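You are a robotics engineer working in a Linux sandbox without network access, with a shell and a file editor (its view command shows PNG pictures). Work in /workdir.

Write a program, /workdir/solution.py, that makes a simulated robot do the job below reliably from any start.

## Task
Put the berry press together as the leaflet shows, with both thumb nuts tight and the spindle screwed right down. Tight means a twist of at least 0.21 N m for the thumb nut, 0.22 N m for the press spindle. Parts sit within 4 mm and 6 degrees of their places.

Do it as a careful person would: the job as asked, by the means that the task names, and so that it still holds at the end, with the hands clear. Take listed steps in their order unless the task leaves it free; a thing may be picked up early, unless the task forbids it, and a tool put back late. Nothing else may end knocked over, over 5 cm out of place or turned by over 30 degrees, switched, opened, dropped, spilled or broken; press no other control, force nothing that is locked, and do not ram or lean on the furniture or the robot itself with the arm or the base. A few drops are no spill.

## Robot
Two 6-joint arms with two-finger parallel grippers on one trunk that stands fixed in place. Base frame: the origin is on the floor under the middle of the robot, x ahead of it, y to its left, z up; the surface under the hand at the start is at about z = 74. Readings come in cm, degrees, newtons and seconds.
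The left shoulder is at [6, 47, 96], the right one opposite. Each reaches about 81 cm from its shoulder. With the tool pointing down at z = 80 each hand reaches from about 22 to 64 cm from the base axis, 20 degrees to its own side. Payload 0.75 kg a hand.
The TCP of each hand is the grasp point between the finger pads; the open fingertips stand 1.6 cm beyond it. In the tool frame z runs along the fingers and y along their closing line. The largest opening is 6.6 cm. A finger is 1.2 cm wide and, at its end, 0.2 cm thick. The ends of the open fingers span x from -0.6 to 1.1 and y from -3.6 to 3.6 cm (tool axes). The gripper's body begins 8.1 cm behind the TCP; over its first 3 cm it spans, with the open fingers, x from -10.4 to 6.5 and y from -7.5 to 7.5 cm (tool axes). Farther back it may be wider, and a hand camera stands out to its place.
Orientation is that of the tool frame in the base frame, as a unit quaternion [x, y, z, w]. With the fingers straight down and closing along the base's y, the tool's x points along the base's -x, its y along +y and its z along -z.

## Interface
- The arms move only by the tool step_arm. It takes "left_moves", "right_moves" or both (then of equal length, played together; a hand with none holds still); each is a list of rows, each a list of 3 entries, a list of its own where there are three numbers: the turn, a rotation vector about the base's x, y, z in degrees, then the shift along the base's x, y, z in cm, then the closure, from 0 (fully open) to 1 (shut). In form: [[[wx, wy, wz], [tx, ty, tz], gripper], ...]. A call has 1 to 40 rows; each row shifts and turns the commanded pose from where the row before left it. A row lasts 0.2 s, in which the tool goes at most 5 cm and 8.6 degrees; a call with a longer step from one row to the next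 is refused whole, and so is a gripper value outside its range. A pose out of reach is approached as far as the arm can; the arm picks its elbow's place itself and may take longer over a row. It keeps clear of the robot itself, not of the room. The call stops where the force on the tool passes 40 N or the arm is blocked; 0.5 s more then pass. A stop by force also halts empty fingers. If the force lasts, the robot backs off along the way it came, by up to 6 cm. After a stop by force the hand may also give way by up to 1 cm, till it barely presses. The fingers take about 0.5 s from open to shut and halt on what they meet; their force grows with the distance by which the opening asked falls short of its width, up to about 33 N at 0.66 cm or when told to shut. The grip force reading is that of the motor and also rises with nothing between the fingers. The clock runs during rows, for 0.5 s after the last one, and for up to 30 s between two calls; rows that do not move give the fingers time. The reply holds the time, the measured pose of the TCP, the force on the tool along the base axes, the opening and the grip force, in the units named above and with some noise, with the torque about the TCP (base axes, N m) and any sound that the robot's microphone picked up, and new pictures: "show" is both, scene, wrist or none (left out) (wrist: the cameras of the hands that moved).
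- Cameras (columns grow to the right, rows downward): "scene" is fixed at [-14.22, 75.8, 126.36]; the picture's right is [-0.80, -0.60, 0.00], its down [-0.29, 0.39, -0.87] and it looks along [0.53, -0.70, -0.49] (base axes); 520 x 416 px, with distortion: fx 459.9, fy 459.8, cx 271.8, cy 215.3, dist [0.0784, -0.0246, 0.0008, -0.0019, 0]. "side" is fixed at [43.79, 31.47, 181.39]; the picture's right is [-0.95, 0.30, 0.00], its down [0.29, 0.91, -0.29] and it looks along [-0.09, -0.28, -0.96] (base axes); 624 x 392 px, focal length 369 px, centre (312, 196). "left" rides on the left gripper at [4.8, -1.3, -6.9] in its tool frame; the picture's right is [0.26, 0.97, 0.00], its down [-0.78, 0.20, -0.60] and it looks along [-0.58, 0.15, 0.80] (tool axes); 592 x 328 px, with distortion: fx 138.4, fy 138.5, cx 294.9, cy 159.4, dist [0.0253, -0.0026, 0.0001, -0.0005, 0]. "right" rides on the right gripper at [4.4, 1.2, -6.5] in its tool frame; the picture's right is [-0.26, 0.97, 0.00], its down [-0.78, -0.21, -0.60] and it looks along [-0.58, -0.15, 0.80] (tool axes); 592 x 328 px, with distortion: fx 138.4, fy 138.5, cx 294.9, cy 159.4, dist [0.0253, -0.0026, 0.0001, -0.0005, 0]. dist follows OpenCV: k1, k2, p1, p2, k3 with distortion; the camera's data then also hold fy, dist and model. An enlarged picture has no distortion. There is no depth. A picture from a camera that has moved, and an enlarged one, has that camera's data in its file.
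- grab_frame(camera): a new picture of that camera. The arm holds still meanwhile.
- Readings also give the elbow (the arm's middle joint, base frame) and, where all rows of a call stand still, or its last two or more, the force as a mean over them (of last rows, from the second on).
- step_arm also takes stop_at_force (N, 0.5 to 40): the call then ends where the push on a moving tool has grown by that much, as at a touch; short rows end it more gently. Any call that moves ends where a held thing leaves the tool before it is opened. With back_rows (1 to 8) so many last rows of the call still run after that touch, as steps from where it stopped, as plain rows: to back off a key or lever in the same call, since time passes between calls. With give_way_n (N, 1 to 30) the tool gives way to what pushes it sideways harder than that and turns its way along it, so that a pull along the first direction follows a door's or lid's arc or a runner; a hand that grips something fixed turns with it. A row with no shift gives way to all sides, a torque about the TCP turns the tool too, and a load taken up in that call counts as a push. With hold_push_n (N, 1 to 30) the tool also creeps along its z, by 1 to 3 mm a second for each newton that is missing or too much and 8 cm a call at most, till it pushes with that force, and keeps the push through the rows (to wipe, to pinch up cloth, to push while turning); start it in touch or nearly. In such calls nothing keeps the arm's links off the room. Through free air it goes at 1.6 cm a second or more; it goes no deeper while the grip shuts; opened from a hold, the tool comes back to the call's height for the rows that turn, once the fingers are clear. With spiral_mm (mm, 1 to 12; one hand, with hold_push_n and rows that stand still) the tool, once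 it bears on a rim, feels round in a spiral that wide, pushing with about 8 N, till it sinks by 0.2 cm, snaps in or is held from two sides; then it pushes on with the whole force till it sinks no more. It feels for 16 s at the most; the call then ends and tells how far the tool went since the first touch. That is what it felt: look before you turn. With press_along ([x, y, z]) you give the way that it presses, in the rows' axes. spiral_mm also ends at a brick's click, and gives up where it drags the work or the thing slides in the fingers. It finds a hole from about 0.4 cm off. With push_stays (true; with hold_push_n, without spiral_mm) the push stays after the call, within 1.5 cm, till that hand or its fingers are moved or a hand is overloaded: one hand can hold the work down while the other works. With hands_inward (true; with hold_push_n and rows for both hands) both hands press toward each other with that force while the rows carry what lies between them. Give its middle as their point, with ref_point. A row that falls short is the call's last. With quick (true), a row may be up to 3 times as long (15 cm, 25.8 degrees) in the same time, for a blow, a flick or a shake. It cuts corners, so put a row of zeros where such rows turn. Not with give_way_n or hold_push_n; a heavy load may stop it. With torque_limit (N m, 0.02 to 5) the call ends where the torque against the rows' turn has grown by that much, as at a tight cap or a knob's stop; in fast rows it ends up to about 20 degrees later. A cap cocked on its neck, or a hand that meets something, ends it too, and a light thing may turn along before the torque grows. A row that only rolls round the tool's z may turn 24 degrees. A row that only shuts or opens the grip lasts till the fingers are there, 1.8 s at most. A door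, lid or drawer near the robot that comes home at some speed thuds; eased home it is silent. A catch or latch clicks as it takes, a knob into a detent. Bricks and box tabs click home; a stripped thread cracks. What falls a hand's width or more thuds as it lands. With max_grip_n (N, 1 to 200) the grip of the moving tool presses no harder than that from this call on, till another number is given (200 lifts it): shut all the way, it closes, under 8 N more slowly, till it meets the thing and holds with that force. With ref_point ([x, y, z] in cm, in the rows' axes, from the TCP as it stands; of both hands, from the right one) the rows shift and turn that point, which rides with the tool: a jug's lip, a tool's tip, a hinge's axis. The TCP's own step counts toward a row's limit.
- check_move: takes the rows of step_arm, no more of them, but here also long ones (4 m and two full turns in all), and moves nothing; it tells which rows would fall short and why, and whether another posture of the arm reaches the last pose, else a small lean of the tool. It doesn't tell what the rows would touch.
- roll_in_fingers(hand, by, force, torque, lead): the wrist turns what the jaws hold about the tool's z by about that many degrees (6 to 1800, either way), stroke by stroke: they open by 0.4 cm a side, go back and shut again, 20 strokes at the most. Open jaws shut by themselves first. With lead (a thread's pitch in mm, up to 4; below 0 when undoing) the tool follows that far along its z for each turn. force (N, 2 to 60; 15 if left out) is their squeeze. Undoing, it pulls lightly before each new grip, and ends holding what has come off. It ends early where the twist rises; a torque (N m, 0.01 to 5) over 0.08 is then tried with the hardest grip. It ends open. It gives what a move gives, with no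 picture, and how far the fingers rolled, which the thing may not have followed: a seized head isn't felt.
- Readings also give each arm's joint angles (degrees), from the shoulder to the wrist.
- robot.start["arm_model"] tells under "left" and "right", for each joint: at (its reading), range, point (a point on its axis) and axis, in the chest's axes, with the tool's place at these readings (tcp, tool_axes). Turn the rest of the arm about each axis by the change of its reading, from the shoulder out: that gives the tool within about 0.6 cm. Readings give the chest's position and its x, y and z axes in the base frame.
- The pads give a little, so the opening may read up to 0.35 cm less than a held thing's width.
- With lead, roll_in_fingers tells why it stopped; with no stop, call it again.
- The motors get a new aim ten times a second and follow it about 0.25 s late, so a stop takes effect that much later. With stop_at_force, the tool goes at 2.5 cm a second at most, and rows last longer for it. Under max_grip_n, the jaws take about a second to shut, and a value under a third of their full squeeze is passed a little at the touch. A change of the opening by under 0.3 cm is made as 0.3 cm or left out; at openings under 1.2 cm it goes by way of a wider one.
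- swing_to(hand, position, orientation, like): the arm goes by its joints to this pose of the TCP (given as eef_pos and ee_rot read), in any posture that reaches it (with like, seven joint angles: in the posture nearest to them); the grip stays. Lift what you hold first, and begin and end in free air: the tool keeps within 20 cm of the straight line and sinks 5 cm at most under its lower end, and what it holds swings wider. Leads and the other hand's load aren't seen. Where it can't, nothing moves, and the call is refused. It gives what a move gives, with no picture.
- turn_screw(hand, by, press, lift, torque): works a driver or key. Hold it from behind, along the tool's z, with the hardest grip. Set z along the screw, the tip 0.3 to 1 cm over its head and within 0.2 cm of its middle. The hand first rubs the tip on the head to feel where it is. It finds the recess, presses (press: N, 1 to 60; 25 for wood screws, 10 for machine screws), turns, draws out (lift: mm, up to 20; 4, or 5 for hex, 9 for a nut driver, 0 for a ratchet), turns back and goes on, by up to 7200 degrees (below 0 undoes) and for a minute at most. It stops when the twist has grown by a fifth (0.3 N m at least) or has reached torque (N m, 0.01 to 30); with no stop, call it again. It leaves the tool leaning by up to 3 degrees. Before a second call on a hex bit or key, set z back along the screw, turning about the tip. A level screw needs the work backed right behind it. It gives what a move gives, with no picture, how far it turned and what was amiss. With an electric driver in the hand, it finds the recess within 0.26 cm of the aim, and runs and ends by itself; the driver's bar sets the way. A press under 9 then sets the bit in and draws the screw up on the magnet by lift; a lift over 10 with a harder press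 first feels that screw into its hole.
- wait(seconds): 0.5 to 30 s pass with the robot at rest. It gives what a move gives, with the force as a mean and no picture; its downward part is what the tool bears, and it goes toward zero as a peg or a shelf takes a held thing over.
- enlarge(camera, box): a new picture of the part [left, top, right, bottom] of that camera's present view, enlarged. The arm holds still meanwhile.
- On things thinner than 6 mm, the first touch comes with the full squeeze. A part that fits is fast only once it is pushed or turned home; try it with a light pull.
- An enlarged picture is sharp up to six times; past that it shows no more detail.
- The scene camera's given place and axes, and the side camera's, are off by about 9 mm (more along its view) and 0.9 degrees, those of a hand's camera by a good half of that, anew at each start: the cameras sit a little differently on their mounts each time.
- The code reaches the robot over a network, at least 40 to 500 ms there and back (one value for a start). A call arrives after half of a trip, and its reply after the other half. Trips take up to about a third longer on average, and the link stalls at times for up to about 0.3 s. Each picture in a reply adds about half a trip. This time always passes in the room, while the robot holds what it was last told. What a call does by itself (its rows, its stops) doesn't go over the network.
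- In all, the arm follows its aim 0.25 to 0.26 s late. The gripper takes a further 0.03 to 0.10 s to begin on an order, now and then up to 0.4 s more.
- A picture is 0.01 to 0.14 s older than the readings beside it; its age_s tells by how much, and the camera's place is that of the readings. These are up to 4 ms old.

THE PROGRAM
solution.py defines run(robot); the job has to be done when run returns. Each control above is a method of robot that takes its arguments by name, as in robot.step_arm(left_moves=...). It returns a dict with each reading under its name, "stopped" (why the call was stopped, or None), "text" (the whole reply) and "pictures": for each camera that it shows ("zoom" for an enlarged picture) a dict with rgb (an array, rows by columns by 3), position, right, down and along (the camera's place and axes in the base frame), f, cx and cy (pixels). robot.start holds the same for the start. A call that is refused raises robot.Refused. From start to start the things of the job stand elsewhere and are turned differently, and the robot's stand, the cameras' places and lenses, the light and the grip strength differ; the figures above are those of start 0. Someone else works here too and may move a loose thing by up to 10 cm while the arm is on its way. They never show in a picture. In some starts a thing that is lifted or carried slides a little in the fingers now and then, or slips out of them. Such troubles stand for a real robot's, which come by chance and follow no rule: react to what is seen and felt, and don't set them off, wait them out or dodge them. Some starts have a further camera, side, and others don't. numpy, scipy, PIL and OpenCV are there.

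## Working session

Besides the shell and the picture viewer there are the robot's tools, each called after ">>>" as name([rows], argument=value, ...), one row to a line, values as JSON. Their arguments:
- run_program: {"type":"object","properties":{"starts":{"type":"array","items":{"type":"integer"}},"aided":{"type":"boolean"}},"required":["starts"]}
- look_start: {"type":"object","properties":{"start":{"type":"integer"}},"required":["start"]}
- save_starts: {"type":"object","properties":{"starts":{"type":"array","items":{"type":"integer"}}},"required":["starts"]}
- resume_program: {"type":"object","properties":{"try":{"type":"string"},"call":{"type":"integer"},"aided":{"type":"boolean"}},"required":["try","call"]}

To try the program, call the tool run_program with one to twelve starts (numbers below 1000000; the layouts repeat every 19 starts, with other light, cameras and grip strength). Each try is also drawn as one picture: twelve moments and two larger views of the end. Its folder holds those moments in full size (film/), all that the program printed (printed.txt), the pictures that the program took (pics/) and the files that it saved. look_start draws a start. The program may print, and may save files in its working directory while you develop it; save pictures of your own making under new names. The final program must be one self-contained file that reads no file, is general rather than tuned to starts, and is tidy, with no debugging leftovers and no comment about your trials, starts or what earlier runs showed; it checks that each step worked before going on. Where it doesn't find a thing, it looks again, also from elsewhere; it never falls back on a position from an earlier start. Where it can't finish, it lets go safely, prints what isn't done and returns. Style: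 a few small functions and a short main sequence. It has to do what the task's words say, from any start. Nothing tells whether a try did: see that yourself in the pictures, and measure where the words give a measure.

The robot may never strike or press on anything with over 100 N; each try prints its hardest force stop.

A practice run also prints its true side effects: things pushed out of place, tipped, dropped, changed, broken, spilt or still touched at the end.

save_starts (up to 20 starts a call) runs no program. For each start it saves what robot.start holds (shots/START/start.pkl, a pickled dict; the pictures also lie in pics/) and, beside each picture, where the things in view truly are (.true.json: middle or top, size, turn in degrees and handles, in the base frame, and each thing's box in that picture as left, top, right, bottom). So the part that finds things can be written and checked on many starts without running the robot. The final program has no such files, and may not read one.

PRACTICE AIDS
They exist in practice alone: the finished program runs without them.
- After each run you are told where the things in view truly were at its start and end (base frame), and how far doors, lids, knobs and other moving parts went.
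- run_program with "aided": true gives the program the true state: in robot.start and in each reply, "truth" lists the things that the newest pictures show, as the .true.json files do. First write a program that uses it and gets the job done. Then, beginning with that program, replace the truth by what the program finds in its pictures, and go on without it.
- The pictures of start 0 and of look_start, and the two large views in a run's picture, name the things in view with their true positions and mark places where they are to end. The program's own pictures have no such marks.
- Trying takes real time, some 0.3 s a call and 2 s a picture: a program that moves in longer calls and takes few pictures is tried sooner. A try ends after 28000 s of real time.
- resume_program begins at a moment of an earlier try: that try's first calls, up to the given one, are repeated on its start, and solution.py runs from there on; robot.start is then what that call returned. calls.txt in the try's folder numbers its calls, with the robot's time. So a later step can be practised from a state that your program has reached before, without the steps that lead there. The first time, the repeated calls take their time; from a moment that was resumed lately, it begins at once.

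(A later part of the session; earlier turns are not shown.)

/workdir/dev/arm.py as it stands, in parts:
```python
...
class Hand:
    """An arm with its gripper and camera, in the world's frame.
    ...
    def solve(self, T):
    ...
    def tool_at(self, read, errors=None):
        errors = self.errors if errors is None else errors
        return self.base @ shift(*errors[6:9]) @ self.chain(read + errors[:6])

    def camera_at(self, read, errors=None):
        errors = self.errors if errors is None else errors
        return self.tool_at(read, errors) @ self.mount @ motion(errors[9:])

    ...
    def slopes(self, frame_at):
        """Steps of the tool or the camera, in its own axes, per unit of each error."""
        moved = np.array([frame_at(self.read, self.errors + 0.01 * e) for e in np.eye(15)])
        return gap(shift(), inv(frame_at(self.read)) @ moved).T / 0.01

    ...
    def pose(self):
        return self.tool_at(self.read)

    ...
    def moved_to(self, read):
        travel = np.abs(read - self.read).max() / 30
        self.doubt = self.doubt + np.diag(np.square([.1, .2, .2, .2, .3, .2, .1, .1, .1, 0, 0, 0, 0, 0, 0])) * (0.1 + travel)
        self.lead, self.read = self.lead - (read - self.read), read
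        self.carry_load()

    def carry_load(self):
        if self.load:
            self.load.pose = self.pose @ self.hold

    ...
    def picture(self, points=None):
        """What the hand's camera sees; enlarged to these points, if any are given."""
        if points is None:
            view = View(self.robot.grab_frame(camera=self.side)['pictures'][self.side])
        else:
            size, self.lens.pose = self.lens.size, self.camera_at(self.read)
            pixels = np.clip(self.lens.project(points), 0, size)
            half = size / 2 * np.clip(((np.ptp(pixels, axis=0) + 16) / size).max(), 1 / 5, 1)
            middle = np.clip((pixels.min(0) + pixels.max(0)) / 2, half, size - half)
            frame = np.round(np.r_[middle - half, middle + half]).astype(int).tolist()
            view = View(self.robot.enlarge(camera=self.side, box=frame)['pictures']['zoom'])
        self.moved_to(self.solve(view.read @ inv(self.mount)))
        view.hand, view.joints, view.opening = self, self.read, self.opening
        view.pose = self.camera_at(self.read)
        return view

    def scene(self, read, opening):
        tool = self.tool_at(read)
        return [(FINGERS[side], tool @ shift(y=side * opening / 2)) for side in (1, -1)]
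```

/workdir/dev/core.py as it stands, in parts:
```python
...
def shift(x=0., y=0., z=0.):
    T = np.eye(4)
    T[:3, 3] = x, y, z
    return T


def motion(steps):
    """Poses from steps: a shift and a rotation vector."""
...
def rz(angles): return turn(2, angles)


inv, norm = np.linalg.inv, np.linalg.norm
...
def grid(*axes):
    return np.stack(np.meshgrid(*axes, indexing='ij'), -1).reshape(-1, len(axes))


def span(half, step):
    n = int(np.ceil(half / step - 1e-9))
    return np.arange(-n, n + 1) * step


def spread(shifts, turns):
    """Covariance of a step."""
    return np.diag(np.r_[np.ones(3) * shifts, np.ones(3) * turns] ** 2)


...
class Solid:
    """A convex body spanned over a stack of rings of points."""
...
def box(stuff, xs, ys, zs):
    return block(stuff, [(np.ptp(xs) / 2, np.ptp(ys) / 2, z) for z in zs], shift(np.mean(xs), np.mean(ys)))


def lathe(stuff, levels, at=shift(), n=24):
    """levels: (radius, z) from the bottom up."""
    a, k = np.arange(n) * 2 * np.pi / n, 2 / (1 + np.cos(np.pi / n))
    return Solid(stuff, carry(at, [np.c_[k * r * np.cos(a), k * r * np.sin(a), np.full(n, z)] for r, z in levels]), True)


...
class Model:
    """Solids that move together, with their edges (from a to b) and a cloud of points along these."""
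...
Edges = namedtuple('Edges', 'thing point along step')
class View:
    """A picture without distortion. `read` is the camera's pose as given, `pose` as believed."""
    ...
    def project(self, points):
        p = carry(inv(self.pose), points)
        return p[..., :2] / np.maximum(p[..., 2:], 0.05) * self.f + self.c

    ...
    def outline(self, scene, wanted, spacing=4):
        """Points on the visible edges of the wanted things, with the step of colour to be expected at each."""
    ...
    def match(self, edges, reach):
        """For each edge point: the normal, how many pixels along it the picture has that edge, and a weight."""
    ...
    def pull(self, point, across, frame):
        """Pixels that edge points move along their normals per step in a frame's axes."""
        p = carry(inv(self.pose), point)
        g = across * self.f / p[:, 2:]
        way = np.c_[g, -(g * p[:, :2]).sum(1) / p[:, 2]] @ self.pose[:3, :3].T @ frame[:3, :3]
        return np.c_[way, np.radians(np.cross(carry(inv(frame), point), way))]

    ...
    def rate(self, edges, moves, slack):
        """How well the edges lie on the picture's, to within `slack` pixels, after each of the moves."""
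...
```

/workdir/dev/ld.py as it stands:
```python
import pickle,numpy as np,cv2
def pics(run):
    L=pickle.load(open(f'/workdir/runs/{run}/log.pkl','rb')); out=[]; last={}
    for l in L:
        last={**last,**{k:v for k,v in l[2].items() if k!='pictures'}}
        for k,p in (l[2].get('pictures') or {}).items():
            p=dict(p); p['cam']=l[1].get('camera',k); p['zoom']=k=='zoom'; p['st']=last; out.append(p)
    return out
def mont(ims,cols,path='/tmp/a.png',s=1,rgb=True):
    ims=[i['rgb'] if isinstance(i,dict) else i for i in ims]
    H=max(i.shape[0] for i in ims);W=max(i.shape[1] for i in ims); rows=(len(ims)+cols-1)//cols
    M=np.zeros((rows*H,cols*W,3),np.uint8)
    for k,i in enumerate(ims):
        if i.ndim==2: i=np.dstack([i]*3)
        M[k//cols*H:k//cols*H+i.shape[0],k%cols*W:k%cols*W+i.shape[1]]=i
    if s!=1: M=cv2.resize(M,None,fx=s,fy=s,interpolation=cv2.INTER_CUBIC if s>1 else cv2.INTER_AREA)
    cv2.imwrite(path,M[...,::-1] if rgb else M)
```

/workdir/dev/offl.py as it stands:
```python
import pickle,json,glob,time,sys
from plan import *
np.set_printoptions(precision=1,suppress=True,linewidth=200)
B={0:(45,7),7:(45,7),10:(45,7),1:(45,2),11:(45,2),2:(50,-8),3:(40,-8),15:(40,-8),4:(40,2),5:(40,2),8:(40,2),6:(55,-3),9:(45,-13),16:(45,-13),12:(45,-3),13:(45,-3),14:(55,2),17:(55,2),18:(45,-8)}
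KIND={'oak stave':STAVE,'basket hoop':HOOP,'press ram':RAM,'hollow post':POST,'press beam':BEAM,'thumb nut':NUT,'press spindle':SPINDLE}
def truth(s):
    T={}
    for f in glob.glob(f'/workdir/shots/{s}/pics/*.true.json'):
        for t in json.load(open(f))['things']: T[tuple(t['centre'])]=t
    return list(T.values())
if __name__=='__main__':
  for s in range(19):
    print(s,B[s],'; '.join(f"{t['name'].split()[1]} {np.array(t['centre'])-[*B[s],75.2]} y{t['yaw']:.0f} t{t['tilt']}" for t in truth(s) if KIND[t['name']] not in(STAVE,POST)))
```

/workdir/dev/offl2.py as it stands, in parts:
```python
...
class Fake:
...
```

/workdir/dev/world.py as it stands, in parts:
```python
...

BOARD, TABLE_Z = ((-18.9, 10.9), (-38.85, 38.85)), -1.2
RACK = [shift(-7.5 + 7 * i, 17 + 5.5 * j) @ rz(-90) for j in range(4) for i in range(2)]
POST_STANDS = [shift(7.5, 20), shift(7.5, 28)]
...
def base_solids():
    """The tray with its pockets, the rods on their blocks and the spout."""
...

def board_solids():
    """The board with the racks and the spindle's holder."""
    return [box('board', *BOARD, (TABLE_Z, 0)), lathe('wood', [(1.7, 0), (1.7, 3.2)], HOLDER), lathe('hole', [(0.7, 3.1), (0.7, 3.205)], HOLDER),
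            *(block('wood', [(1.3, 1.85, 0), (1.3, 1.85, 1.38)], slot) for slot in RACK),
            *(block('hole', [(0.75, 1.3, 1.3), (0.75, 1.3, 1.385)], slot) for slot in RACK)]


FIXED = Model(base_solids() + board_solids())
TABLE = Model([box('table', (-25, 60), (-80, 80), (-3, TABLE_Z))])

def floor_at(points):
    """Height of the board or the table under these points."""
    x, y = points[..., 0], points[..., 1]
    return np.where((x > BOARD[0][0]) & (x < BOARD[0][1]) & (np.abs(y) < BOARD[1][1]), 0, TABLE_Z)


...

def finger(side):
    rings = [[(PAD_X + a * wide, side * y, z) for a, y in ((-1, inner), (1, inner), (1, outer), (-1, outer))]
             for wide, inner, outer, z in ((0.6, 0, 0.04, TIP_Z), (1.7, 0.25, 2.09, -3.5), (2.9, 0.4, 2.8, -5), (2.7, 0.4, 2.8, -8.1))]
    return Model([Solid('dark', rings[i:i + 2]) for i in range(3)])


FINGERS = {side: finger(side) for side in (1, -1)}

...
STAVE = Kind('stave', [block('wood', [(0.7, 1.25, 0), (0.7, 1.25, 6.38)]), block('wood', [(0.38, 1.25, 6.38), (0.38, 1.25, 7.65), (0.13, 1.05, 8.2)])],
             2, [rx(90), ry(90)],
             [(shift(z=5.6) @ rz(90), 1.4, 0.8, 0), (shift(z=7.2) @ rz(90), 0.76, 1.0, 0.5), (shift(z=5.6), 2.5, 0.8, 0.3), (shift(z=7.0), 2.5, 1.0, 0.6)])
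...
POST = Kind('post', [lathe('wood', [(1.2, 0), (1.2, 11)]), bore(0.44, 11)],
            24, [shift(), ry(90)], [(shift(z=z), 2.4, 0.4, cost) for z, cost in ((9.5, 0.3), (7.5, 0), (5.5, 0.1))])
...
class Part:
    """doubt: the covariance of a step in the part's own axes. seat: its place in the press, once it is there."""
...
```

View /workdir/start0/pics/000_scene.png

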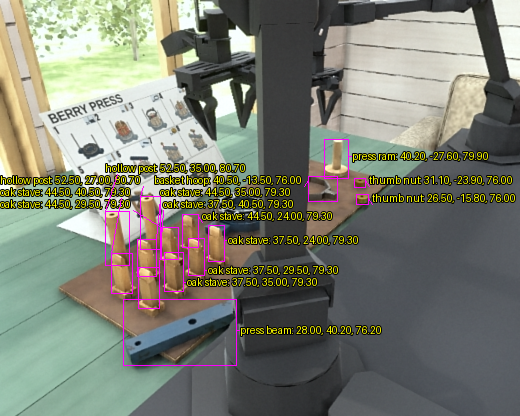

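View /workdir/start0/pics/000_side.png

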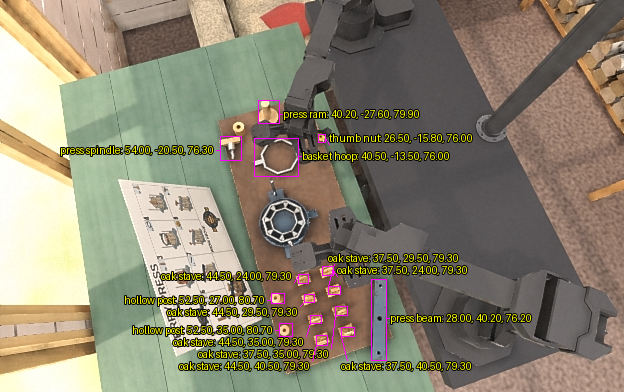

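```bash
cd /workdir/dev && python offl.py; python -c "
from ld import *
P=pics('004_start8'); print([(i,p['cam'],p['zoom']) for i,p in enumerate(P)])
mont([p for p in P if p['cam'] in('left','right')][:8],2)
"; cat e1.py | head -60; cat t9.py
```

```text
0 (45, 7) hoop [ -4.5 -20.5   0.8] y-90 t0; ram [ -4.8 -34.6   4.7] y-151 t0; beam [-17.   33.2   1. ] y-112 t0; nut [-18.5 -22.8   0.8] y-111 t0; nut [-13.9 -30.9   0.8] y178 t0; spindle [  9.  -27.5   1.1] y-4 t90
1 (45, 2) hoop [ -4.5 -20.5   0.8] y-90 t0; ram [ -7.8 -32.8   4.7] y46 t0; beam [-14.8   2.3   1. ] y-93 t0; nut [-20.  -14.4   0.1] y88 t53; nut [-20.4 -32.8  -0.2] y-88 t22; spindle [  1.2 -31.6   1.1] y161 t90
2 (50, -8) hoop [ -4.5 -20.5   0.8] y-90 t0; ram [ -9.2 -41.    4.3] y-100 t23; beam [-16.9  19.7   1. ] y-81 t0; nut [-20.1 -18.4  -0.1] y-56 t24; nut [-11.9 -31.9   0.8] y164 t0; spindle [  7.2 -30.2   1.1] y89 t90
3 (40, -8) hoop [ -4.5 -20.5   0.8] y-90 t0; ram [ -7.6 -32.2   4.7] y7 t0; beam [-17.3  18.2   1. ] y81 t0; nut [-16.4 -13.7   0.8] y96 t0; nut [-17.7 -32.4   0.8] y-139 t0; spindle [ 10.2 -28.7   1.1] y-113 t90
4 (40, 2) hoop [ -4.5 -20.5   0.8] y-90 t0; ram [ -6.  -34.8   4.7] y-143 t0; beam [-17.4  23.9   1. ] y100 t0; nut [-20.3 -17.2   0.1] y-91 t90; nut [-18.9 -32.3   0.8] y-13 t0; spindle [  5.  -33.    3.7] y-90 t0
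5 (40, 2) hoop [ -4.5 -20.5   0.8] y-90 t0; ram [-11.4 -38.7   4.7] y64 t0; beam [-12.4  29.7   1. ] y95 t0; nut [-20.6 -19.1   0.1] y81 t90; nut [-12.6 -29.4   0.8] y-18 t0; spindle [  0.6 -28.9   1.1] y36 t90
6 (55, -3) hoop [-10.4 -41.2   0.5] y82 t9; ram [-18.2  -4.1   4.7] y176 t0; beam [-18.   33.7   1. ] y105 t0; nut [-20.1 -17.5  -0.2] y155 t25; nut [ -9.4 -28.9   0.8] y-95 t0; spindle [  5.  -33.    3.7] y-90 t0
7 (45, 7) hoop [ -4.5 -20.5   0.8] y-90 t0; ram [-17.7 -41.    4.3] y-119 t24; beam [-10.2  40.    0.7] y172 t18; nut [-16.1 -15.5   0.8] y-132 t0; nut [-12.7 -29.9   0.8] y45 t0; spindle [  6.7 -30.7   1.1] y-147 t90
8 (40, 2) hoop [ -6.7 -21.3   0.8] y176 t0; ram [-15.6 -41.    4.3] y-169 t23; beam [-15.  25.   1.] y-90 t0; nut [-20.  -30.    0.1] y54 t50; nut [ -4.4 -34.6   0.8] y156 t0; spindle [  5.  -33.    3.7] y-90 t0
9 (45, -13) hoop [ -4.5 -20.5   0.8] y-90 t0; ram [  8.4 -37.8   4.7] y125 t0; beam [-6.5 41.3 -0.2] y4 t0; nut [-20.  -16.1   0.1] y92 t56; nut [-15.5 -30.    0.8] y-90 t0; spindle [  2.7 -30.7   1.1] y150 t90
10 (45, 7) hoop [ -3.9 -18.    0.8] y92 t0; ram [ -5.2 -42.2   4.1] y-94 t14; beam [-15.4  36.1   1. ] y104 t0; nut [-16.7 -11.9   0.8] y99 t0; nut [-18.4 -28.6   0.8] y-54 t0; spindle [  2.5 -31.3   1.1] y153 t90
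11 (45, 2) hoop [ -4.5 -20.5   0.8] y-90 t0; ram [ -1.4 -41.8   4.1] y76 t15; beam [-7.8 40.1  0.5] y180 t32; nut [-18.7 -27.3   0.8] y-100 t0; nut [-13.1 -33.    0.8] y-141 t0; spindle [  5.  -33.    3.7] y-90 t0
12 (45, -3) hoop [ -4.5 -20.5   0.8] y-90 t0; ram [-16.5 -37.4   4.7] y-95 t0; beam [-15.2  19.9   1. ] y-96 t0; nut [-20.1 -22.7  -0.2] y-162 t24; nut [ -5.  -29.1   0.8] y-104 t0; spindle [  5.  -33.    3.7] y-90 t0
13 (45, -3) hoop [ -4.5 -20.5   0.8] y-90 t0; ram [ -3.2 -35.1   4.7] y83 t0; beam [-16.6  16.6   1. ] y-73 t0; nut [-18.2 -30.3   0.8] y119 t0; nut [-12.9 -33.7   0.8] y31 t0; spindle [ 10.4 -31.1   1.1] y-46 t90
14 (55, 2) hoop [ -4.5 -20.5   0.8] y-90 t0; ram [ -6.9 -35.8   4.7] y150 t0; beam [-18.3  13.2   1. ] y-84 t0; nut [-20.3 -21.8  -0.2] y-93 t23; nut [-18.4 -32.5   0.8] y-132 t0; spindle [ 10.7 -29.4   1.4] y122 t112
15 (40, -8) hoop [ -4.5 -20.5   0.8] y-90 t0; ram [ -3.9 -37.2   4.7] y-173 t0; beam [-16.1  30.3   1. ] y113 t0; nut [-18.3 -20.6   0.8] y-172 t0; nut [-16.7 -34.5   0.8] y-112 t0; spindle [ 11.5 -33.6   1.1] y-145 t90
16 (45, -13) hoop [ -4.5 -20.5   0.8] y-90 t0; ram [ -4.  -33.    4.7] y-90 t0; beam [-13.3  23.3   1. ] y-90 t0; nut [-17.  -18.7   0.8] y-74 t0; nut [-15.8 -28.5   0.8] y101 t0; spindle [ 13.2 -30.4   0.2] y153 t99
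17 (55, 2) hoop [ -4.5 -20.5   0.8] y-90 t0; ram [-13.1 -41.1   4.3] y-27 t21; beam [-21.4  15.6   0.4] y92 t90; nut [-20.1 -20.5   0. ] y-136 t52; nut [-16.1 -30.7   0.8] y-99 t0; spindle [  5.  -33.    3.7] y-90 t0
18 (45, -8) hoop [ -4.5 -20.5   0.8] y-90 t0; ram [-18.6 -36.5   4.7] y178 t0; beam [-21.8  29.9   0.4] y-87 t90; nut [-20.1 -24.4  -0.1] y59 t25; nut [-11.8 -34.3   0.8] y30 t0; spindle [  1.8 -31.6   1.1] y169 t90
[(0, 'scene', False), (1, 'right', False), (2, 'left', False), (3, 'side', False), (4, 'scene', False), (5, 'scene', True), (6, 'scene', True), (7, 'scene', True), (8, 'scene', True), (9, 'scene', True), (10, 'scene', True), (11, 'scene', True), (12, 'scene', True), (13, 'scene', True), (14, 'scene', True), (15, 'side', False), (16, 'side', True), (17, 'side', True), (18, 'side', True), (19, 'side', True), (20, 'side', True), (21, 'side', True), (22, 'side', True), (23, 'side', True), (24, 'side', True), (25, 'side', True), (26, 'right', False), (27, 'right', True), (28, 'right', False), (29, 'right', True), (30, 'right', False), (31, 'right', True), (32, 'right', False), (33, 'right', True), (34, 'right', False), (35, 'right', True), (36, 'right', False), (37, 'right', True), (38, 'right', False), (39, 'right', True), (40, 'right', False), (41, 'right', True), (42, 'right', False), (43, 'right', True), (44, 'right', False), (45, 'right', True), (46, 'right', False), (47, 'right', True), (48, 'right', False), (49, 'right', True), (50, 'right', False), (51, 'right', True), (52, 'right', False), (53, 'right', True), (54, 'left', False), (55, 'left', True), (56, 'left', False), (57, 'left', True), (58, 'left', False), (59, 'left', True), (60, 'left', False), (61, 'left', True), (62, 'left', False), (63, 'left', True), (64, 'left', False), (65, 'left',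 True), (66, 'left', False), (67, 'left', True), (68, 'left', False), (69, 'left', True), (70, 'left', False), (71, 'left', True), (72, 'left', False), (73, 'left', True), (74, 'left', False), (75, 'left', True), (76, 'left', False), (77, 'left', True), (78, 'left', False), (79, 'left', True), (80, 'left', False), (81, 'left', True)]
def aim(p,az,tilt,roll=0): return shift(*p)@rz(az)@ry(180-tilt)@rz(roll)
def run(robot):
    R=Rec(robot); rng=np.random.default_rng(1); H=('left','right'); C={h:Chain(R.start,h) for h in H}
    cmd={h:toolpose(R.start,h) for h in H}; D=[]
    def send(Q,**k):
        rows={h+'_moves':[] for h in Q}
        for h in Q:
            for q in Q[h]:
                T=C[h].fk(q); d=gap(cmd[h],T); cmd[h]=T; rows[h+'_moves'].append([list(d[3:]),list(d[:3]),0])
        r=R.step_arm(**rows,**k)
        if r['stopped']: print('STOP',r['stopped'])
        D.append((r['t'],Q,{k:v for k,v in r.items() if k not in('pictures','text')}))
    def smooth(G,n):
        s=np.linspace(0,1,n+1)[1:,None]; s=s*s*(3-2*s)
        send({h:C[h].ik(cmd[h])*(1-s)+G[h]*s for h in G})
    b=np.array([.25,.9,.5,.25,.35,.3])
    for r,z,tilt,off,roll in((50,100,0,0,0),(56,97,0,0,60),(64,97,30,0,0),(68,97,45,0,0),(60,97,35,45,0),(40,100,10,0,-60),(60,97,35,-45,0),(70,98,55,0,0)):
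        G={}
        for h,s in(('left',-1),('right',1)):
            az=s*22; G[h]=C[h].ik(aim(C[h].shoulder*[1,1,0]+[r*np.cos(np.radians(az)),r*np.sin(np.radians(az)),z],az+s*off,tilt,roll))
        print(G['left']); smooth(G,32)
        for k in range(12):
            if k<4: u={h:(1.5+.5*k)*b*(-1)**k*[1,1,(1,1,-1,-1)[k],1,-1,1] for h in H}
            else: u={h:rng.uniform(-1.6,1.6,6)*b for h in H}
            n=int(rng.choice([1,2,4,8]))
            send({h:[(G[h]+u[h]+C[h].ik(cmd[h]))/2]+[G[h]+u[h]]*n for h in H})
    pickle.dump((R.start,D),open('d.pkl','wb'))
    # swing test
    h='right'; G={h:C[h].ik(aim([40,-10,97],40,0))}; smooth({'left':C['left'].ik(aim([35,35,105],0,0))},20); smooth(G,25); LOG[1:]=[]
    R.wait(seconds=3); R.grab_frame(camera=h)
    for dz,n in((4,1),(-4,1),(4,5),(-4,5)):
        smooth({h:C[h].ik(shift(z=dz)@cmd[h])},n)
        for k in range(8): R.grab_frame(camera=h)
        R.wait(seconds=3); R.grab_frame(camera=h)
    save()
import pickle; from kin2 import *
from scipy.optimize import least_squares
np.set_printoptions(precision=2,suppress=True,linewidth=200)
for run in ('008_start1','008_start8'):
 st,D=pickle.load(open(f'/workdir/runs/{run}/d.pkl','rb'))
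 for h in('left','right'):
  C=Chain(st,h); T0=toolpose(st,h); N=np.diag([-1.,1,-1,1]); fix=inv(T0)[:3,:3]@N[:3,:3]
  def true_cmd(q):
      T=C.fk(q); T[:3,:3]=T[:3,:3]@fix; return C.ik(T)
  Qc=[np.array([true_cmd(q) for q in Q[h]]) for t,Q,r in D]; q=np.array([jread(r,h) for t,Q,r in D]); ts=np.array([d[0] for d in D])
  dt=.05
  def sim(p):
      b,tau,t2,lag=p[:6],np.exp(p[6:12]),np.exp(p[12:18]),0.1; out=[]; off=p[18:].reshape(8,6)
      idx=np.arange(8)*13
      x=q[idx].copy()
      for k in range(1,13):
          n=np.array([len(Qc[i+k]) for i in idx]); T=ts[idx+k]-ts[idx+k-1]; idle=np.maximum(T-n*.2-.5,0)
          prev=np.array([Qc[i+k-1][-1] for i in idx]); new=np.array([Qc[i+k][-1] for i in idx])
          for t in np.arange(0,T.max(),dt):
              c=prev+(new-prev)*np.clip((t-idle-lag)/.4,0,1)[:,None]; e=c+off-x; s=np.clip(e,-b,b)
              x=x+((t<T)[:,None])*(s*dt/tau+(e-s)*(1-np.exp(-dt/t2)))
          out.append(x-q[idx+k]); x=x+.5*(q[idx+k]-x)
      return np.array(out)
  # joints are independent: perturb all six at once
  p=np.r_[.25,.9,.5,.25,.35,.3,np.full(6,2.3),np.full(6,-2),np.array([np.mean([q[i*13+k]-Qc[i*13+k][-1] for k in range(1,13)],0) for i in range(8)]).ravel()]
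  for it in range(8):
      r=sim(p).reshape(-1,6); J=[]
      for k in range(11):
          d=np.zeros(66); d[6*k:6*k+6]=.01; J.append((sim(p+d).reshape(-1,6)-r)/.01)
      J=np.array(J)
      for j in range(6):
          A=J[:,:,j].T; p[j::6]-=np.clip(np.linalg.solve(A.T@A+.01*np.eye(11),A.T@r[:,j]),-.5,.5)
  print(run,h,'b',p[:6],'tau',np.exp(p[6:12]),'t2',np.exp(p[12:18]),'rms',r.std(0))
  if h=='right': print(p[18:].reshape(8,6))
```

View /tmp/a.png

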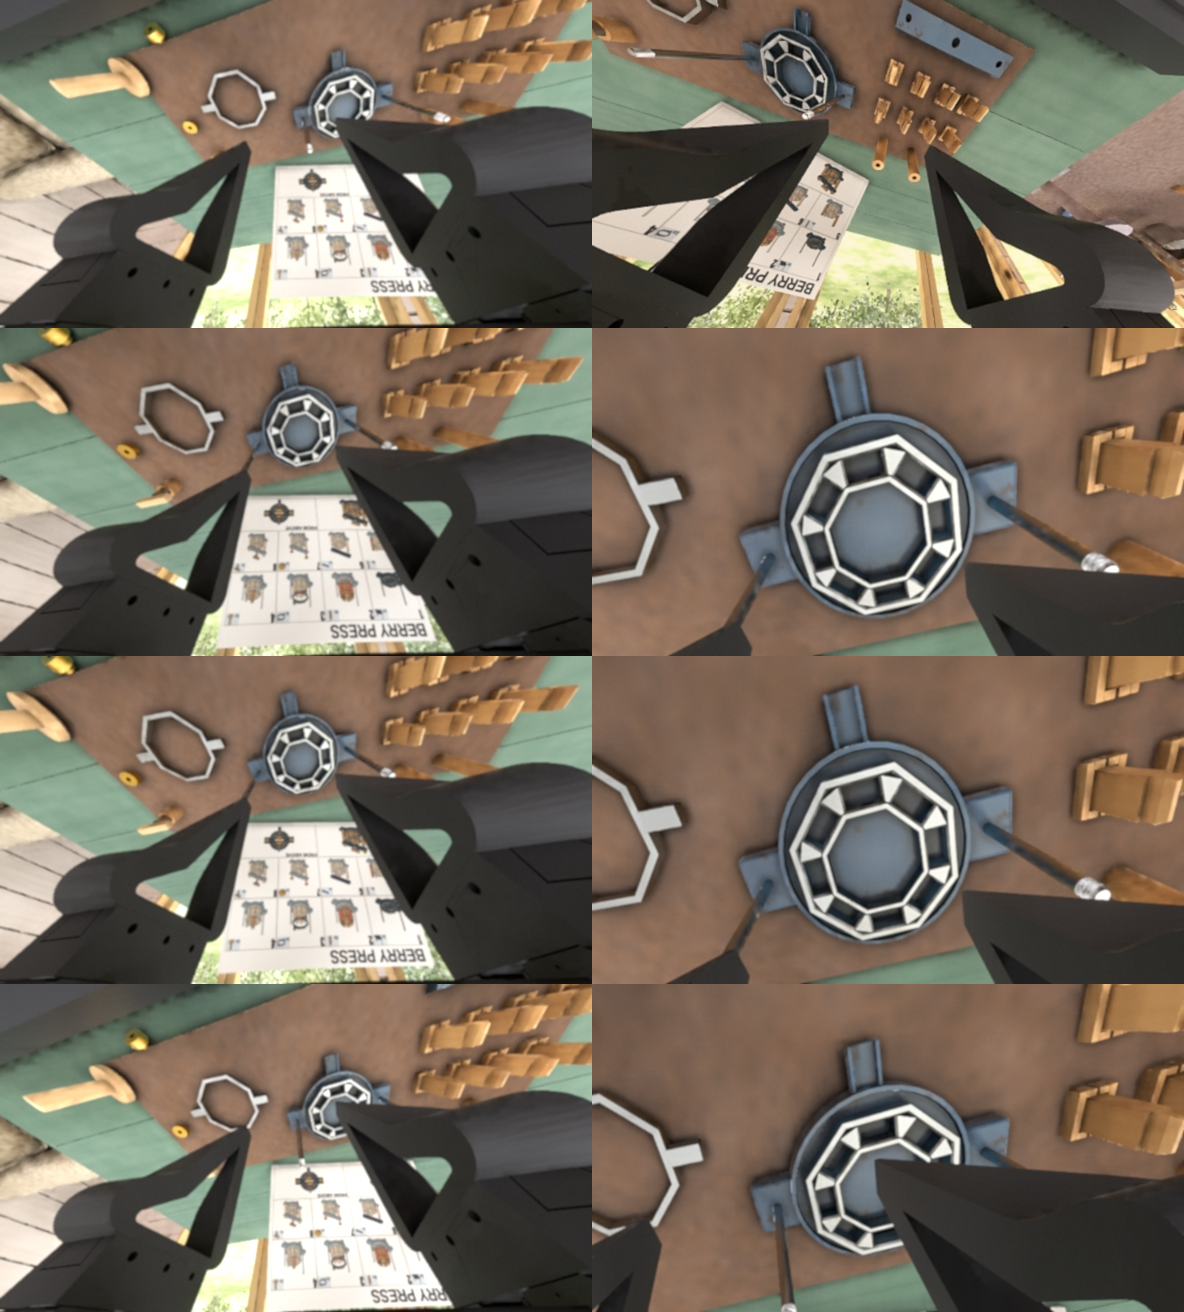

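```bash
cd /workdir/dev && cat t7.py | head -40; python - <<'E'
import pickle,numpy as np
np.set_printoptions(precision=1,suppress=True,linewidth=200)
for s in range(19):
    st=pickle.load(open(f'/workdir/shots/{s}/start.pkl','rb')); P=st['pictures']; p=P['scene']
    print(s,list(P),np.array(p['position']),np.round(p['along'],2),round(p['f']),p['rgb'].shape[:2],P['left']['rgb'].shape[:2],round(P['left']['f']),np.array(st['left_eef_pos']),np.array(st['right_eef_pos']))
E
```

```text
from bundle import *; from geo import *; from kin import *
G,_,objs=pickle.load(open('G2.pkl','rb')); M=models(G)
def finger(s,z1=-3.5):
    R=[[(0.3-w,s*i,z),(0.3+w,s*i,z),(0.3+w,s*o,z),(0.3-w,s*o,z)] for w,i,o,z in((0.6,0,0.04,1.65),(1.7,0.25,2.09,-3.5))]
    R2=[R[1],[(0.3-2.9,s*.4,-5),(3.2,s*.4,-5),(3.2,s*2.8,-5),(-2.6,s*2.8,-5)]]
    return Model([Solid('dark',R)]),Model([Solid('dark',R2)])
FP,FN=finger(1),finger(-1)
BACK=Model([box('tip',(-300,300),(-300,300),(30,31)),box('tip',(-31,-30),(-300,300),(-300,300))])
out={}
for run,O in RUNS:
    O=shift(0.5)@O; P=pics(run); st0=P[0]['st']
    things=[(M[''.join(c for c in k[len(run):] if c.isalpha())],T) for k,T in objs.items() if k.startswith(run) and k[len(run)].isalpha()]
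    for h in('right','left'):
        ps=[p for p in P[26:] if p['cam']==h]; v=View(ps[0]); given=inv(toolpose(ps[0]['st'],h))@v.read; v.pose=given.copy()
        sc=[(FP[0],shift(0,3.3)),(FN[0],shift(0,-3.3)),(BACK,np.eye(4))]
        e=outline(v,sc,[0,1],3); e=[x[e[3][:,2]>-3] for x in e]
        Mv=moves_about(np.eye(4),grid(span(1.2,.15),span(1.2,.15),span(1.2,.15),[0],[0],[0])); r=rate(v,e,Mv,2); v.pose=inv(Mv[r.argmax()])@v.pose
        q=fit_camera(v,sc,[0,1],(4,3,2,2),(.3,.3,.3,.3,.3,.3),2); mount=v.pose.copy(); print(run,h,'mount',gap(given,mount),round(q,2))
        D=None; rows=[]
        for a,b in zip(ps[::2],ps[1::2]):
            v=View(a); Tr=v.read@inv(given); v.pose=Tr@mount
            def scene(v):
                T=v.pose@inv(mount); return [(M['base'],O),(M['board'],O)]+things+[(m,T@shift(0,s*3.3)) for F,s in((FP,1),(FN,-1)) for m in F]
            W=list(range(2+len(things)))
            if D is None: coarse(v,scene(v),W,12,3,6); 
            else: v.pose=nudge(Tr,D)@mount; coarse(v,scene(v),W,4,2,3)
            for rr in(5,4,3,3,2,2): q=fit_camera(v,scene(v),W,(rr,))
            z=View(b); z.pose=v.pose@inv(v.read)@z.read; p0=z.pose.copy()
            coarse(z,scene(z),W,3,4)
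            for rr in(10,8,6,4,3,2): q2=fit_camera(z,scene(z),W,(rr,))
            d=gap(Tr,v.pose@inv(mount)); 
            if q>0.4: D=d
            qq=np.array(a['st'][h+'_joint angles'])[[0,1,3,4,5,6]]
            if (run,h) in (('004_start1','right'),('004_start8','left')): print(qq.round(),d,round(q,2),round(q2,2),gap(p0,z.pose))
            rows.append((Tr,v.pose@inv(mount),qq,q))
        out[run,h]=(st0,rows,mount)
pickle.dump(out,open('/tmp/cal2.pkl','wb'))
0 ['scene', 'right', 'left', 'side'] [-14.2  75.8 126.4] [ 0.5 -0.7 -0.5] 460 (416, 520) (328, 592) 138 [ 34.4  23.8 103.7] [34.8 -5.1 97. ]
1 ['scene', 'right', 'left', 'side'] [  7.5 -79.7 107.8] [ 0.4  0.9 -0.2] 549 (416, 520) (328, 592) 138 [ 34.8  23.2 106.5] [ 27.6  -8.7 106.5]
2 ['scene', 'right', 'left', 'side'] [ 17.9  71.2 112.2] [ 0.3 -0.9 -0.3] 547 (416, 520) (328, 592) 138 [ 26.5  11.7 108.1] [ 26.5 -11.4 106.5]
3 ['scene', 'right', 'left', 'side'] [  8.2  71.1 119.3] [ 0.3 -0.9 -0.4] 569 (416, 520) (328, 592) 138 [ 32.5  13.7 100.4] [ 32.  -15.1 106. ]
4 ['scene', 'right', 'left', 'side'] [  7.4 -82.3 115. ] [ 0.3  0.9 -0.3] 569 (416, 520) (328, 592) 138 [ 40.6  27.4 104.6] [34.6 -6.5 99.8]
5 ['scene', 'right', 'left', 'side'] [  8.1  81.8 120.9] [ 0.3 -0.8 -0.4] 482 (416, 520) (328, 592) 138 [ 30.1  18.6 108.7] [34. -9. 97.]
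6 ['scene', 'right', 'left', 'side'] [ 25.6  83.4 119. ] [ 0.2 -0.9 -0.4] 463 (416, 520) (328, 592) 138 [ 31.2  16.6 107. ] [ 33.  -12.4 102.6]
7 ['scene', 'right', 'left', 'side'] [  1.4  87.9 120.8] [ 0.3 -0.8 -0.4] 486 (416, 520) (328, 592) 138 [ 33.5  24.9 107.4] [ 34.9  -5.  102.9]
8 ['scene', 'right', 'left', 'side'] [ 31.7  89.1 115.2] [-0.  -0.9 -0.3] 475 (416, 520) (328, 592) 138 [ 36.1  20.9 101.4] [ 34.4  -7.9 100.8]
9 ['scene', 'right', 'left', 'side'] [ 34.7 110.7 126.7] [ 0.  -0.9 -0.3] 569 (416, 520) (328, 592) 138 [34.   9.2 97.1] [ 37.2 -18.9 100.7]
10 ['scene', 'right', 'left', 'side'] [ 19.  -82.2 119.7] [ 0.2  0.9 -0.4] 542 (416, 520) (328, 592) 138 [46.7 34.  99.1] [35.  -4.  96.9]
11 ['scene', 'right', 'left', 'side'] [ 26.1  89.2 112. ] [ 0.1 -0.9 -0.3] 486 (416, 520) (328, 592) 138 [ 30.2  18.4 108. ] [ 33.1 -12.1 103.1]
12 ['scene', 'right', 'left', 'side'] [  5.3 -87.8 119.8] [ 0.4  0.8 -0.4] 566 (416, 520) (328, 592) 138 [ 33.   12.6 104.3] [ 27.8  -7.6 105.4]
13 ['scene', 'right', 'left', 'side'] [ 13.1  78.  117.2] [ 0.3 -0.9 -0.3] 569 (416, 520) (328, 592) 138 [ 32.6  13.6 104.9] [ 32.8 -12.8 101.3]
14 ['scene', 'right', 'left', 'side'] [ 12.4  77.9 118. ] [ 0.4 -0.8 -0.3] 559 (416, 520) (328, 592) 138 [ 33.6  24.7 109.5] [ 34.4  -7.7 103.8]
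15 ['scene', 'right', 'left', 'side'] [ -5.7 103.6 140.3] [ 0.3 -0.8 -0.4] 569 (416, 520) (328, 592) 138 [ 27.7   8.2 104.9] [ 29.9 -19.  109.6]
16 ['scene', 'right', 'left', 'side'] [ 14.8  67.2 125.1] [ 0.3 -0.8 -0.5] 569 (416, 520) (328, 592) 138 [ 33.4  11.7 104.1] [ 37.3 -27.  105.8]
17 ['scene', 'right', 'left', 'side'] [ 25.1  82.4 124.5] [ 0.2 -0.9 -0.4] 561 (416, 520) (328, 592) 138 [ 34.9  23.  108.2] [33.8 -9.8 99.5]
18 ['scene', 'right', 'left', 'side'] [ 25.3 -98.2 120.4] [-0.   0.9 -0.4] 479 (416, 520) (328, 592) 138 [ 32.6  13.6 101.1] [ 38.9 -22.2  99.9]
```

```bash
cd /workdir/dev && python - <<'E'
import re
s=open('world.py').read()
s=s.replace("BOARD, TABLE_Z = ((-18.9, 10.9), (-38.85, 38.85)), -1.2","BOARD_X, BOARD_Y, TABLE_Z = (-18.9, 10.9), (-38.85, 38.85), -1.2")
s=s.replace('''def board_solids():
    """The board with the racks and the spindle's holder."""
    return [box('board', *BOARD, (TABLE_Z, 0)), lathe(''','''def rack_solids():
    """The staves' racks and the spindle's holder."""
    return [lathe(''')
s=s.replace('''FIXED = Model(base_solids() + board_solids())
TABLE = Model([box('table', (-25, 60), (-80, 80), (-3, TABLE_Z))])''','''FIXED = Model(base_solids() + rack_solids())
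BOARD = Model([box('board', BOARD_X, BOARD_Y, (TABLE_Z, 0))])
TABLE = Model([box('table', (-150, 150), (-200, 200), (-3, TABLE_Z))])
GROUND = [(TABLE, shift()), (BOARD, shift()), (FIXED, shift())]''')
s=s.replace("(x > BOARD[0][0]) & (x < BOARD[0][1]) & (np.abs(y) < BOARD[1][1])","(x > BOARD_X[0]) & (x < BOARD_X[1]) & (np.abs(y) < BOARD_Y[1])")
s=s.replace('''def finger(side):
''','''def finger(side):
    """Its end, and the rest."""
''')
s=s.replace("return Model([Solid('dark', rings[i:i + 2]) for i in range(3)])","return Model([Solid('dark', rings[:2])]), Model([Solid('dark', rings[1:3]), Solid('dark', rings[2:])])")
s=s.replace("FINGERS = {side: finger(side) for side in (1, -1)}","FINGERS = [(finger(side)[piece], side) for piece in (0, 1) for side in (1, -1)]")
open('world.py','w').write(s)
s=open('arm.py').read()
s=s[:s.index("    def scene(self, read, opening):")].rstrip()+"\n"
s=s.replace('''        self.moved_to(self.solve(view.read @ inv(self.mount)))
        view.hand, view.joints, view.opening = self, self.read, self.opening
        view.pose = self.camera_at(self.read)
        return view''','''        return self.own(view)

    def own(self, view):
        self.moved_to(self.solve(view.read @ inv(self.mount)))
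        view.hand, view.joints, view.opening, view.pose = self, self.read, self.opening, self.camera_at(self.read)
        return view''')
open('arm.py','w').write(s)
E
cat > see.py <<'E'
from plan import *
from scipy.linalg import block_diag


# ------------------------------------------------------------------ seeing

RNG = np.random.default_rng(0)


def best_step(view, edges, frame, slopes, doubt, rounds=4, count=1500):
    """Searches, from coarse to fine, for the errors that bring edges onto the picture's.

    The edges move by `slopes @ errors` in the frame's axes; `doubt` is the errors' covariance."""
    root = np.linalg.cholesky(doubt + 1e-9 * np.eye(len(doubt)))
    if len(edges.point) < 8:
        return np.zeros(len(doubt))
    thin = Edges(*(x[::1 + len(edges.point) // 250] for x in edges))
    sway = norm(view.pull(thin.point, view.across(thin.point, thin.along), frame) @ slopes @ root, axis=1).mean()
    pool, size = np.zeros((1, len(doubt))), 1.3
    for _ in range(rounds):
        draws = np.vstack([pool, pool[RNG.integers(len(pool), size=count)] + size * RNG.standard_normal((count, len(doubt)))])
        steps = draws @ (slopes @ root).T
        slack = max(2, 2 ** round(np.log2(0.5 * size * sway + 1e-9)))
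        scores = view.rate(thin, frame @ motion(steps) @ inv(frame), slack)
        seen = np.linalg.pinv(slopes @ root, 1e-3) @ steps.T
        pool = seen.T[np.argsort(-scores * np.exp(-(seen ** 2).sum(0) / 150))[:25]]
        size *= 0.45
    return root @ pool[0]


def standing_parts():
    """The staves and posts in their stands."""
    return [Part(STAVE, slot, spread(0.1, 1.5)) for slot in RACK] + [Part(POST, stand, spread((0.2, 0.2, 0.02), 0.2)) for stand in POST_STANDS]


def find_board(picture, table_height=74):
    """The pose of the robot's base frame in the world's, from a fixed camera."""
    view, tried = View(picture), []
    scene = GROUND + [(part.kind.model, part.pose) for part in standing_parts()]
    for x, y, yaw in grid([35, 47, 59], [-16, -4, 8], [-15, 0, 15]):
        board = shift(x, y, table_height - TABLE_Z) @ rz(yaw)
        view.pose = inv(board) @ view.read
        edges = view.outline(scene, range(1, len(scene)), 12)
        steps = grid(span(7, 1), span(7, 1), [0], [0], [0], [-5, 0, 5])
        scores = view.rate(edges, motion(steps), 8)
        tried += [(scores[k], board @ motion(steps[k])) for k in np.argsort(-scores)[:2]]
    found = []
    for _, board in sorted(tried, key=lambda t: -t[0])[:6]:
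        view.pose = inv(board) @ view.read
        edges = view.outline(scene, range(1, len(scene)))
        move = motion(best_step(view, edges, shift(), np.eye(6), spread(1, (0.5, 0.5, 2))))
        found.append((view.rate(edges, move[None], 2)[0], board @ move))
    board = max(found, key=lambda t: t[0])[1]
    return inv(shift(*board[:2, 3], table_height - TABLE_Z) @ rz(np.degrees(np.arctan2(board[1, 0], board[0, 0]))))


class Bench:
    """All that is believed about the hands and the parts."""

    def __init__(self, robot):
        base = find_board(robot.start['pictures']['scene'])
        self.hands, self.parts = [Hand(robot, side, base) for side in ('left', 'right')], standing_parts()

    def scene(self, view):
        """The ground, the parts and the four pieces of the fingers, as they stood for a hand's picture."""
        hand = view.hand
        tool, view.pose = hand.tool_at(view.joints), hand.camera_at(view.joints)
        return (GROUND + [(part.kind.model, tool @ hand.hold if part is hand.load else part.pose) for part in self.parts]
                + [(model, tool @ shift(y=side * view.opening / 2)) for model, side in FINGERS])

    def index(self, part):
        return len(GROUND) + self.parts.index(part)

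    def landmarks(self, free=()):
        return [1, 2] + [self.index(part) for part in self.parts if part.seat and part not in free]

    def fingertips(self):
        return len(GROUND) + len(self.parts) + np.arange(2)

    def adjust(self, thing, step):
        if thing in self.hands:
            thing.errors = thing.errors + step
        else:
            thing.pose = thing.pose @ motion(step)
        for hand in self.hands:
            if hand.load is thing:
                hand.hold = hand.hold @ motion(step)
            hand.carry_load()

    def refine(self, views, wanted, free=(), reaches=(4, 3, 2)):
        """Least squares: adjusts the hand's errors and the free parts till the wanted things' edges lie on the pictures'."""
        hand = views[0].hand
        things = [hand, *free]
        prior = inv(block_diag(*(thing.doubt for thing in things)) + 1e-8 * np.eye(15 + 6 * len(free)))
        of_camera, of_tool, total = hand.slopes(hand.camera_at), hand.slopes(hand.tool_at), np.zeros(len(prior))
        riding = [*self.fingertips(), *([self.index(hand.load)] if hand.load else [])]
        blocks = [slice(0, 15)] + [slice(15 + 6 * k, 21 + 6 * k) for k in range(len(free))]
        for reach in reaches:
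            rows = []
            for view in views:
                scene = self.scene(view)
                edges = view.outline(scene, wanted)
                if len(edges.point):
                    across, miss, weight = view.match(edges, round(reach * max(1, view.f[0] / 300)))
                    J = np.zeros((len(miss), len(prior)))
                    J[:, :15] = np.isin(edges.thing, riding)[:, None] * view.pull(edges.point, across, hand.pose) @ of_tool \
                        - view.pull(edges.point, across, view.pose) @ of_camera
                    for part, block in zip(free, blocks[1:]):
                        J[:, block] = (edges.thing == self.index(part))[:, None] * view.pull(edges.point, across, part.pose)
                    noise = np.hypot(0.35, 0.025 * view.f[0] / norm(edges.point - view.pose[:3, 3], axis=1))
                    crowd = 1 + np.bincount(edges.thing, weight)[edges.thing] / 40
                    rows.append(np.c_[J / noise[:, None], miss / noise, weight / crowd])
            if not rows:
                return
            rows = np.vstack(rows)
            J, miss, step = rows[:, :-2], rows[:, -2], np.zeros(len(prior))
            for width in (reach, 2, 1.5, 1.5):
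                weight = rows[:, -1] / (1 + ((miss - J @ step) / (1.5 * width)) ** 2) ** 2
                certainty = prior + J.T * weight @ J
                step = np.linalg.solve(certainty, J.T * weight @ miss - prior @ total)
            total += step
            for thing, block in zip(things, blocks):
                self.adjust(thing, step[block])
        for thing, block in zip(things, blocks):
            thing.doubt = inv(certainty)[block, block]

    def support(self, view, wanted):
        """The share of these things' edges that the picture bears out."""
        edges = view.outline(self.scene(view), wanted, 3)
        if len(edges.point) < 8:
            return 0.
        _, miss, weight = view.match(edges, 4)
        tolerance = np.hypot(0.7, 0.06 * view.f[0] / norm(edges.point - view.pose[:3, 3], axis=1))
        return float(np.mean(np.minimum(2 * weight, 1) * np.exp(-0.5 * (miss / tolerance) ** 2)))

    def calibrate(self, views):
        """Finds how the camera sits on its hand, from the outlines of the fingers."""
        hand, view = views[0].hand, views[0]
        edges = view.outline(self.scene(view), self.fingertips(), 3)
        hand.errors[9:] += best_step(view, edges, view.pose, -np.eye(6), hand.doubt[9:, 9:])
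        self.refine(views, self.fingertips(), reaches=(4, 3, 2, 2))
        return min(self.support(view, self.fingertips()) for view in views)

    def localize(self, view, wanted, **effort):
        """Finds where the hand truly is, from the landmarks in a wide picture."""
        hand = view.hand
        edges = view.outline(self.scene(view), wanted)
        self.adjust(hand, best_step(view, edges, view.pose, -hand.slopes(hand.camera_at), hand.doubt, **effort))
        self.refine([view], wanted)
        return self.support(view, wanted)
E
cat > dbg.py <<'E'
from see import *
import pickle
np.set_printoptions(precision=2,suppress=True,linewidth=200)
def draw(bench,view,wanted=None,s=2,scene=None):
    sc=scene or bench.scene(view); e=view.outline(sc,wanted if wanted is not None else range(1,len(sc)-2),3)
    im=cv2.resize(np.clip(view.rgb,0,255).astype(np.uint8),None,fx=s,fy=s,interpolation=cv2.INTER_CUBIC)
    if len(e.point):
        _,miss,w=view.match(e,4)
        for p,m,ww in zip((view.project(e.point)+.5)*s-.5,miss,w):
            cv2.circle(im,(int(round(p[0])),int(round(p[1]))),1 if s>1 else 0,(0,255,0) if abs(m)<1.2 and ww>.3 else (255,0,0),-1)
    return im
E
cat > o4.py <<'E'
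from offl2 import *; from dbg import *; from ld import mont
ims=[]
for s in map(int,sys.argv[1:]):
    R=Fake(s); t=time.time(); b=Bench(R); w=inv(b.hands[0].base); line=f'{s} {w[:2,3]-B[s%19]} {np.degrees(w[1,0]):.1f} {time.time()-t:.1f}s'
    for h in b.hands:
        t=time.time(); v=h.own(View(R.start['pictures'][h.side])); q=b.calibrate([v]); W=list(range(1,13))
        q2=b.localize(v,W,rounds=6,count=3000); line+=f' | {q:.2f} {h.errors[9:]} {q2:.2f} {time.time()-t:.1f}s'; ims.append(draw(b,v,s=1))
    print(line,flush=True)
mont(ims[:12],3)
E
export OMP_NUM_THREADS=1; python o4.py $(seq 0 18)
```

```text
0 [ 1.23 -0.58] 0.7 0.8s | 0.87 [ 0.17  0.16  1.08 -0.21 -0.07 -0.05] 0.42 0.3s | 0.80 [-0.46 -0.6  -0.84  0.06  0.42 -1.03] 0.52 0.3s
1 [ 0.72 -0.46] -0.5 0.8s | 0.91 [-0.14 -0.22  0.22 -0.19 -0.36  0.09] 0.50 0.3s | 0.93 [-0.16 -0.06 -0.36 -0.1   0.1   0.39] 0.48 0.3s
2 [ 0.33 -1.23] 0.0 0.9s | 0.87 [-0.3  -0.25  0.56  0.59 -0.29 -0.17] 0.44 0.3s | 0.94 [-0.46 -0.09  0.26 -0.19  0.02  0.04] 0.39 0.3s
3 [-0.46  0.71] -0.2 0.9s | 0.95 [-0.01 -0.21 -1.08  0.33 -0.55 -0.36] 0.58 0.3s | 0.88 [ 0.12 -0.12  0.73 -0.08  0.22 -0.07] 0.52 0.3s
4 [ 0.71 -0.79] -0.7 0.8s | 0.89 [ 0.13  0.19 -0.3   0.2  -0.01 -0.39] 0.53 0.3s | 0.86 [ 0.5   0.29  0.86 -0.1   0.41 -0.29] 0.55 0.3s
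5 [0.07 1.86] 0.7 0.8s | 0.91 [-0.28  0.23 -0.51  0.04 -0.53  0.1 ] 0.43 0.3s | 0.88 [-0.37  0.11  0.19 -0.25 -0.11 -0.19] 0.57 0.3s
6 [0.61 1.97] 0.4 0.8s | 0.91 [ 0.35  0.38 -0.12 -0.3  -0.12 -0.24] 0.47 0.3s | 0.91 [-0.11  0.12 -0.83 -0.02  0.13  0.11] 0.41 0.3s
7 [-0.35  0.53] 0.5 0.8s | 0.84 [ 0.29  0.27 -0.56 -0.21 -0.04 -0.02] 0.51 0.3s | 0.92 [-0.31 -0.16  0.01 -0.26  0.13 -0.09] 0.52 0.3s
8 [-2.32 -0.35] -0.7 0.8s | 0.93 [ 0.51 -0.2   0.52 -0.11 -0.03 -0.37] 0.56 0.3s | 0.90 [ 0.18  0.15 -0.31  0.14  0.29  0.32] 0.46 0.3s
9 [-0.88  1.68] -0.1 0.7s | 0.87 [-0.04 -0.14 -0.17  0.07 -0.29  0.1 ] 0.53 0.3s | 0.84 [ 0.53 -0.04  1.03  0.17  0.07  0.14] 0.50 0.3s
10 [-1.11 -0.33] -0.4 0.8s | 0.94 [ 0.32  0.12  0.39 -0.22 -0.02 -0.46] 0.53 0.3s | 0.86 [ 0.3  -0.41  0.12 -0.01  0.33  0.42] 0.47 0.3s
11 [-0.98  0.25] -0.3 0.8s | 0.91 [-0.18 -0.41 -0.49  0.22 -0.01 -0.27] 0.60 0.3s | 0.89 [ 0.29 -0.5   0.83 -0.14  0.08  0.23] 0.47 0.3s
12 [-0.56  0.36] -0.1 0.8s | 0.81 [-0.01  0.13  0.67 -0.19 -0.14 -0.28] 0.37 0.3s | 0.90 [ 0.46 -0.05  0.09 -0.05  0.31  0.04] 0.47 0.3s
13 [ 1.43 -0.48] 0.1 0.9s | 0.90 [-0.34 -0.18 -0.27  0.08 -0.36  0.02] 0.49 0.3s | 0.88 [-0.31  0.13 -0.09 -0.23  0.31 -0.24] 0.44 0.3s
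14 [0.4  1.68] 0.4 0.9s | 0.95 [ 0.22 -0.44 -0.89  0.48 -0.24 -0.19] 0.45 0.3s | 0.91 [ 0.1  -0.33  0.06  0.1   0.08  0.37] 0.42 0.3s
15 [ 0.76 -0.75] -0.3 0.7s | 0.88 [ 0.6   0.02  0.71 -0.17  0.27 -0.33] 0.50 0.3s | 0.92 [ 0.12  0.05  0.35  0.25  0.18 -0.03] 0.44 0.3s
16 [-0.32  0.96] 0.7 0.9s | 0.89 [ 0.29  0.02  0.22 -0.52  0.03  0.15] 0.52 0.3s | 0.89 [-0.3   0.13  0.42  0.01  0.08 -0.1 ] 0.50 0.3s
17 [-0.44  0.15] 0.2 0.9s | 0.88 [-0.18  0.13  0.76 -0.16 -0.2  -0.32] 0.50 0.3s | 0.91 [-0.53  0.08  0.06  0.13 -0.22  0.76] 0.46 0.3s
18 [ 0.87 -0.61] -0.5 0.8s | 0.87 [-0.54 -0.91  0.13  0.54 -0.38 -0.22] 0.43 0.3s | 0.89 [ 0.08  0.23 -0.16 -0.18  0.17  0.57] 0.55 0.3s
```

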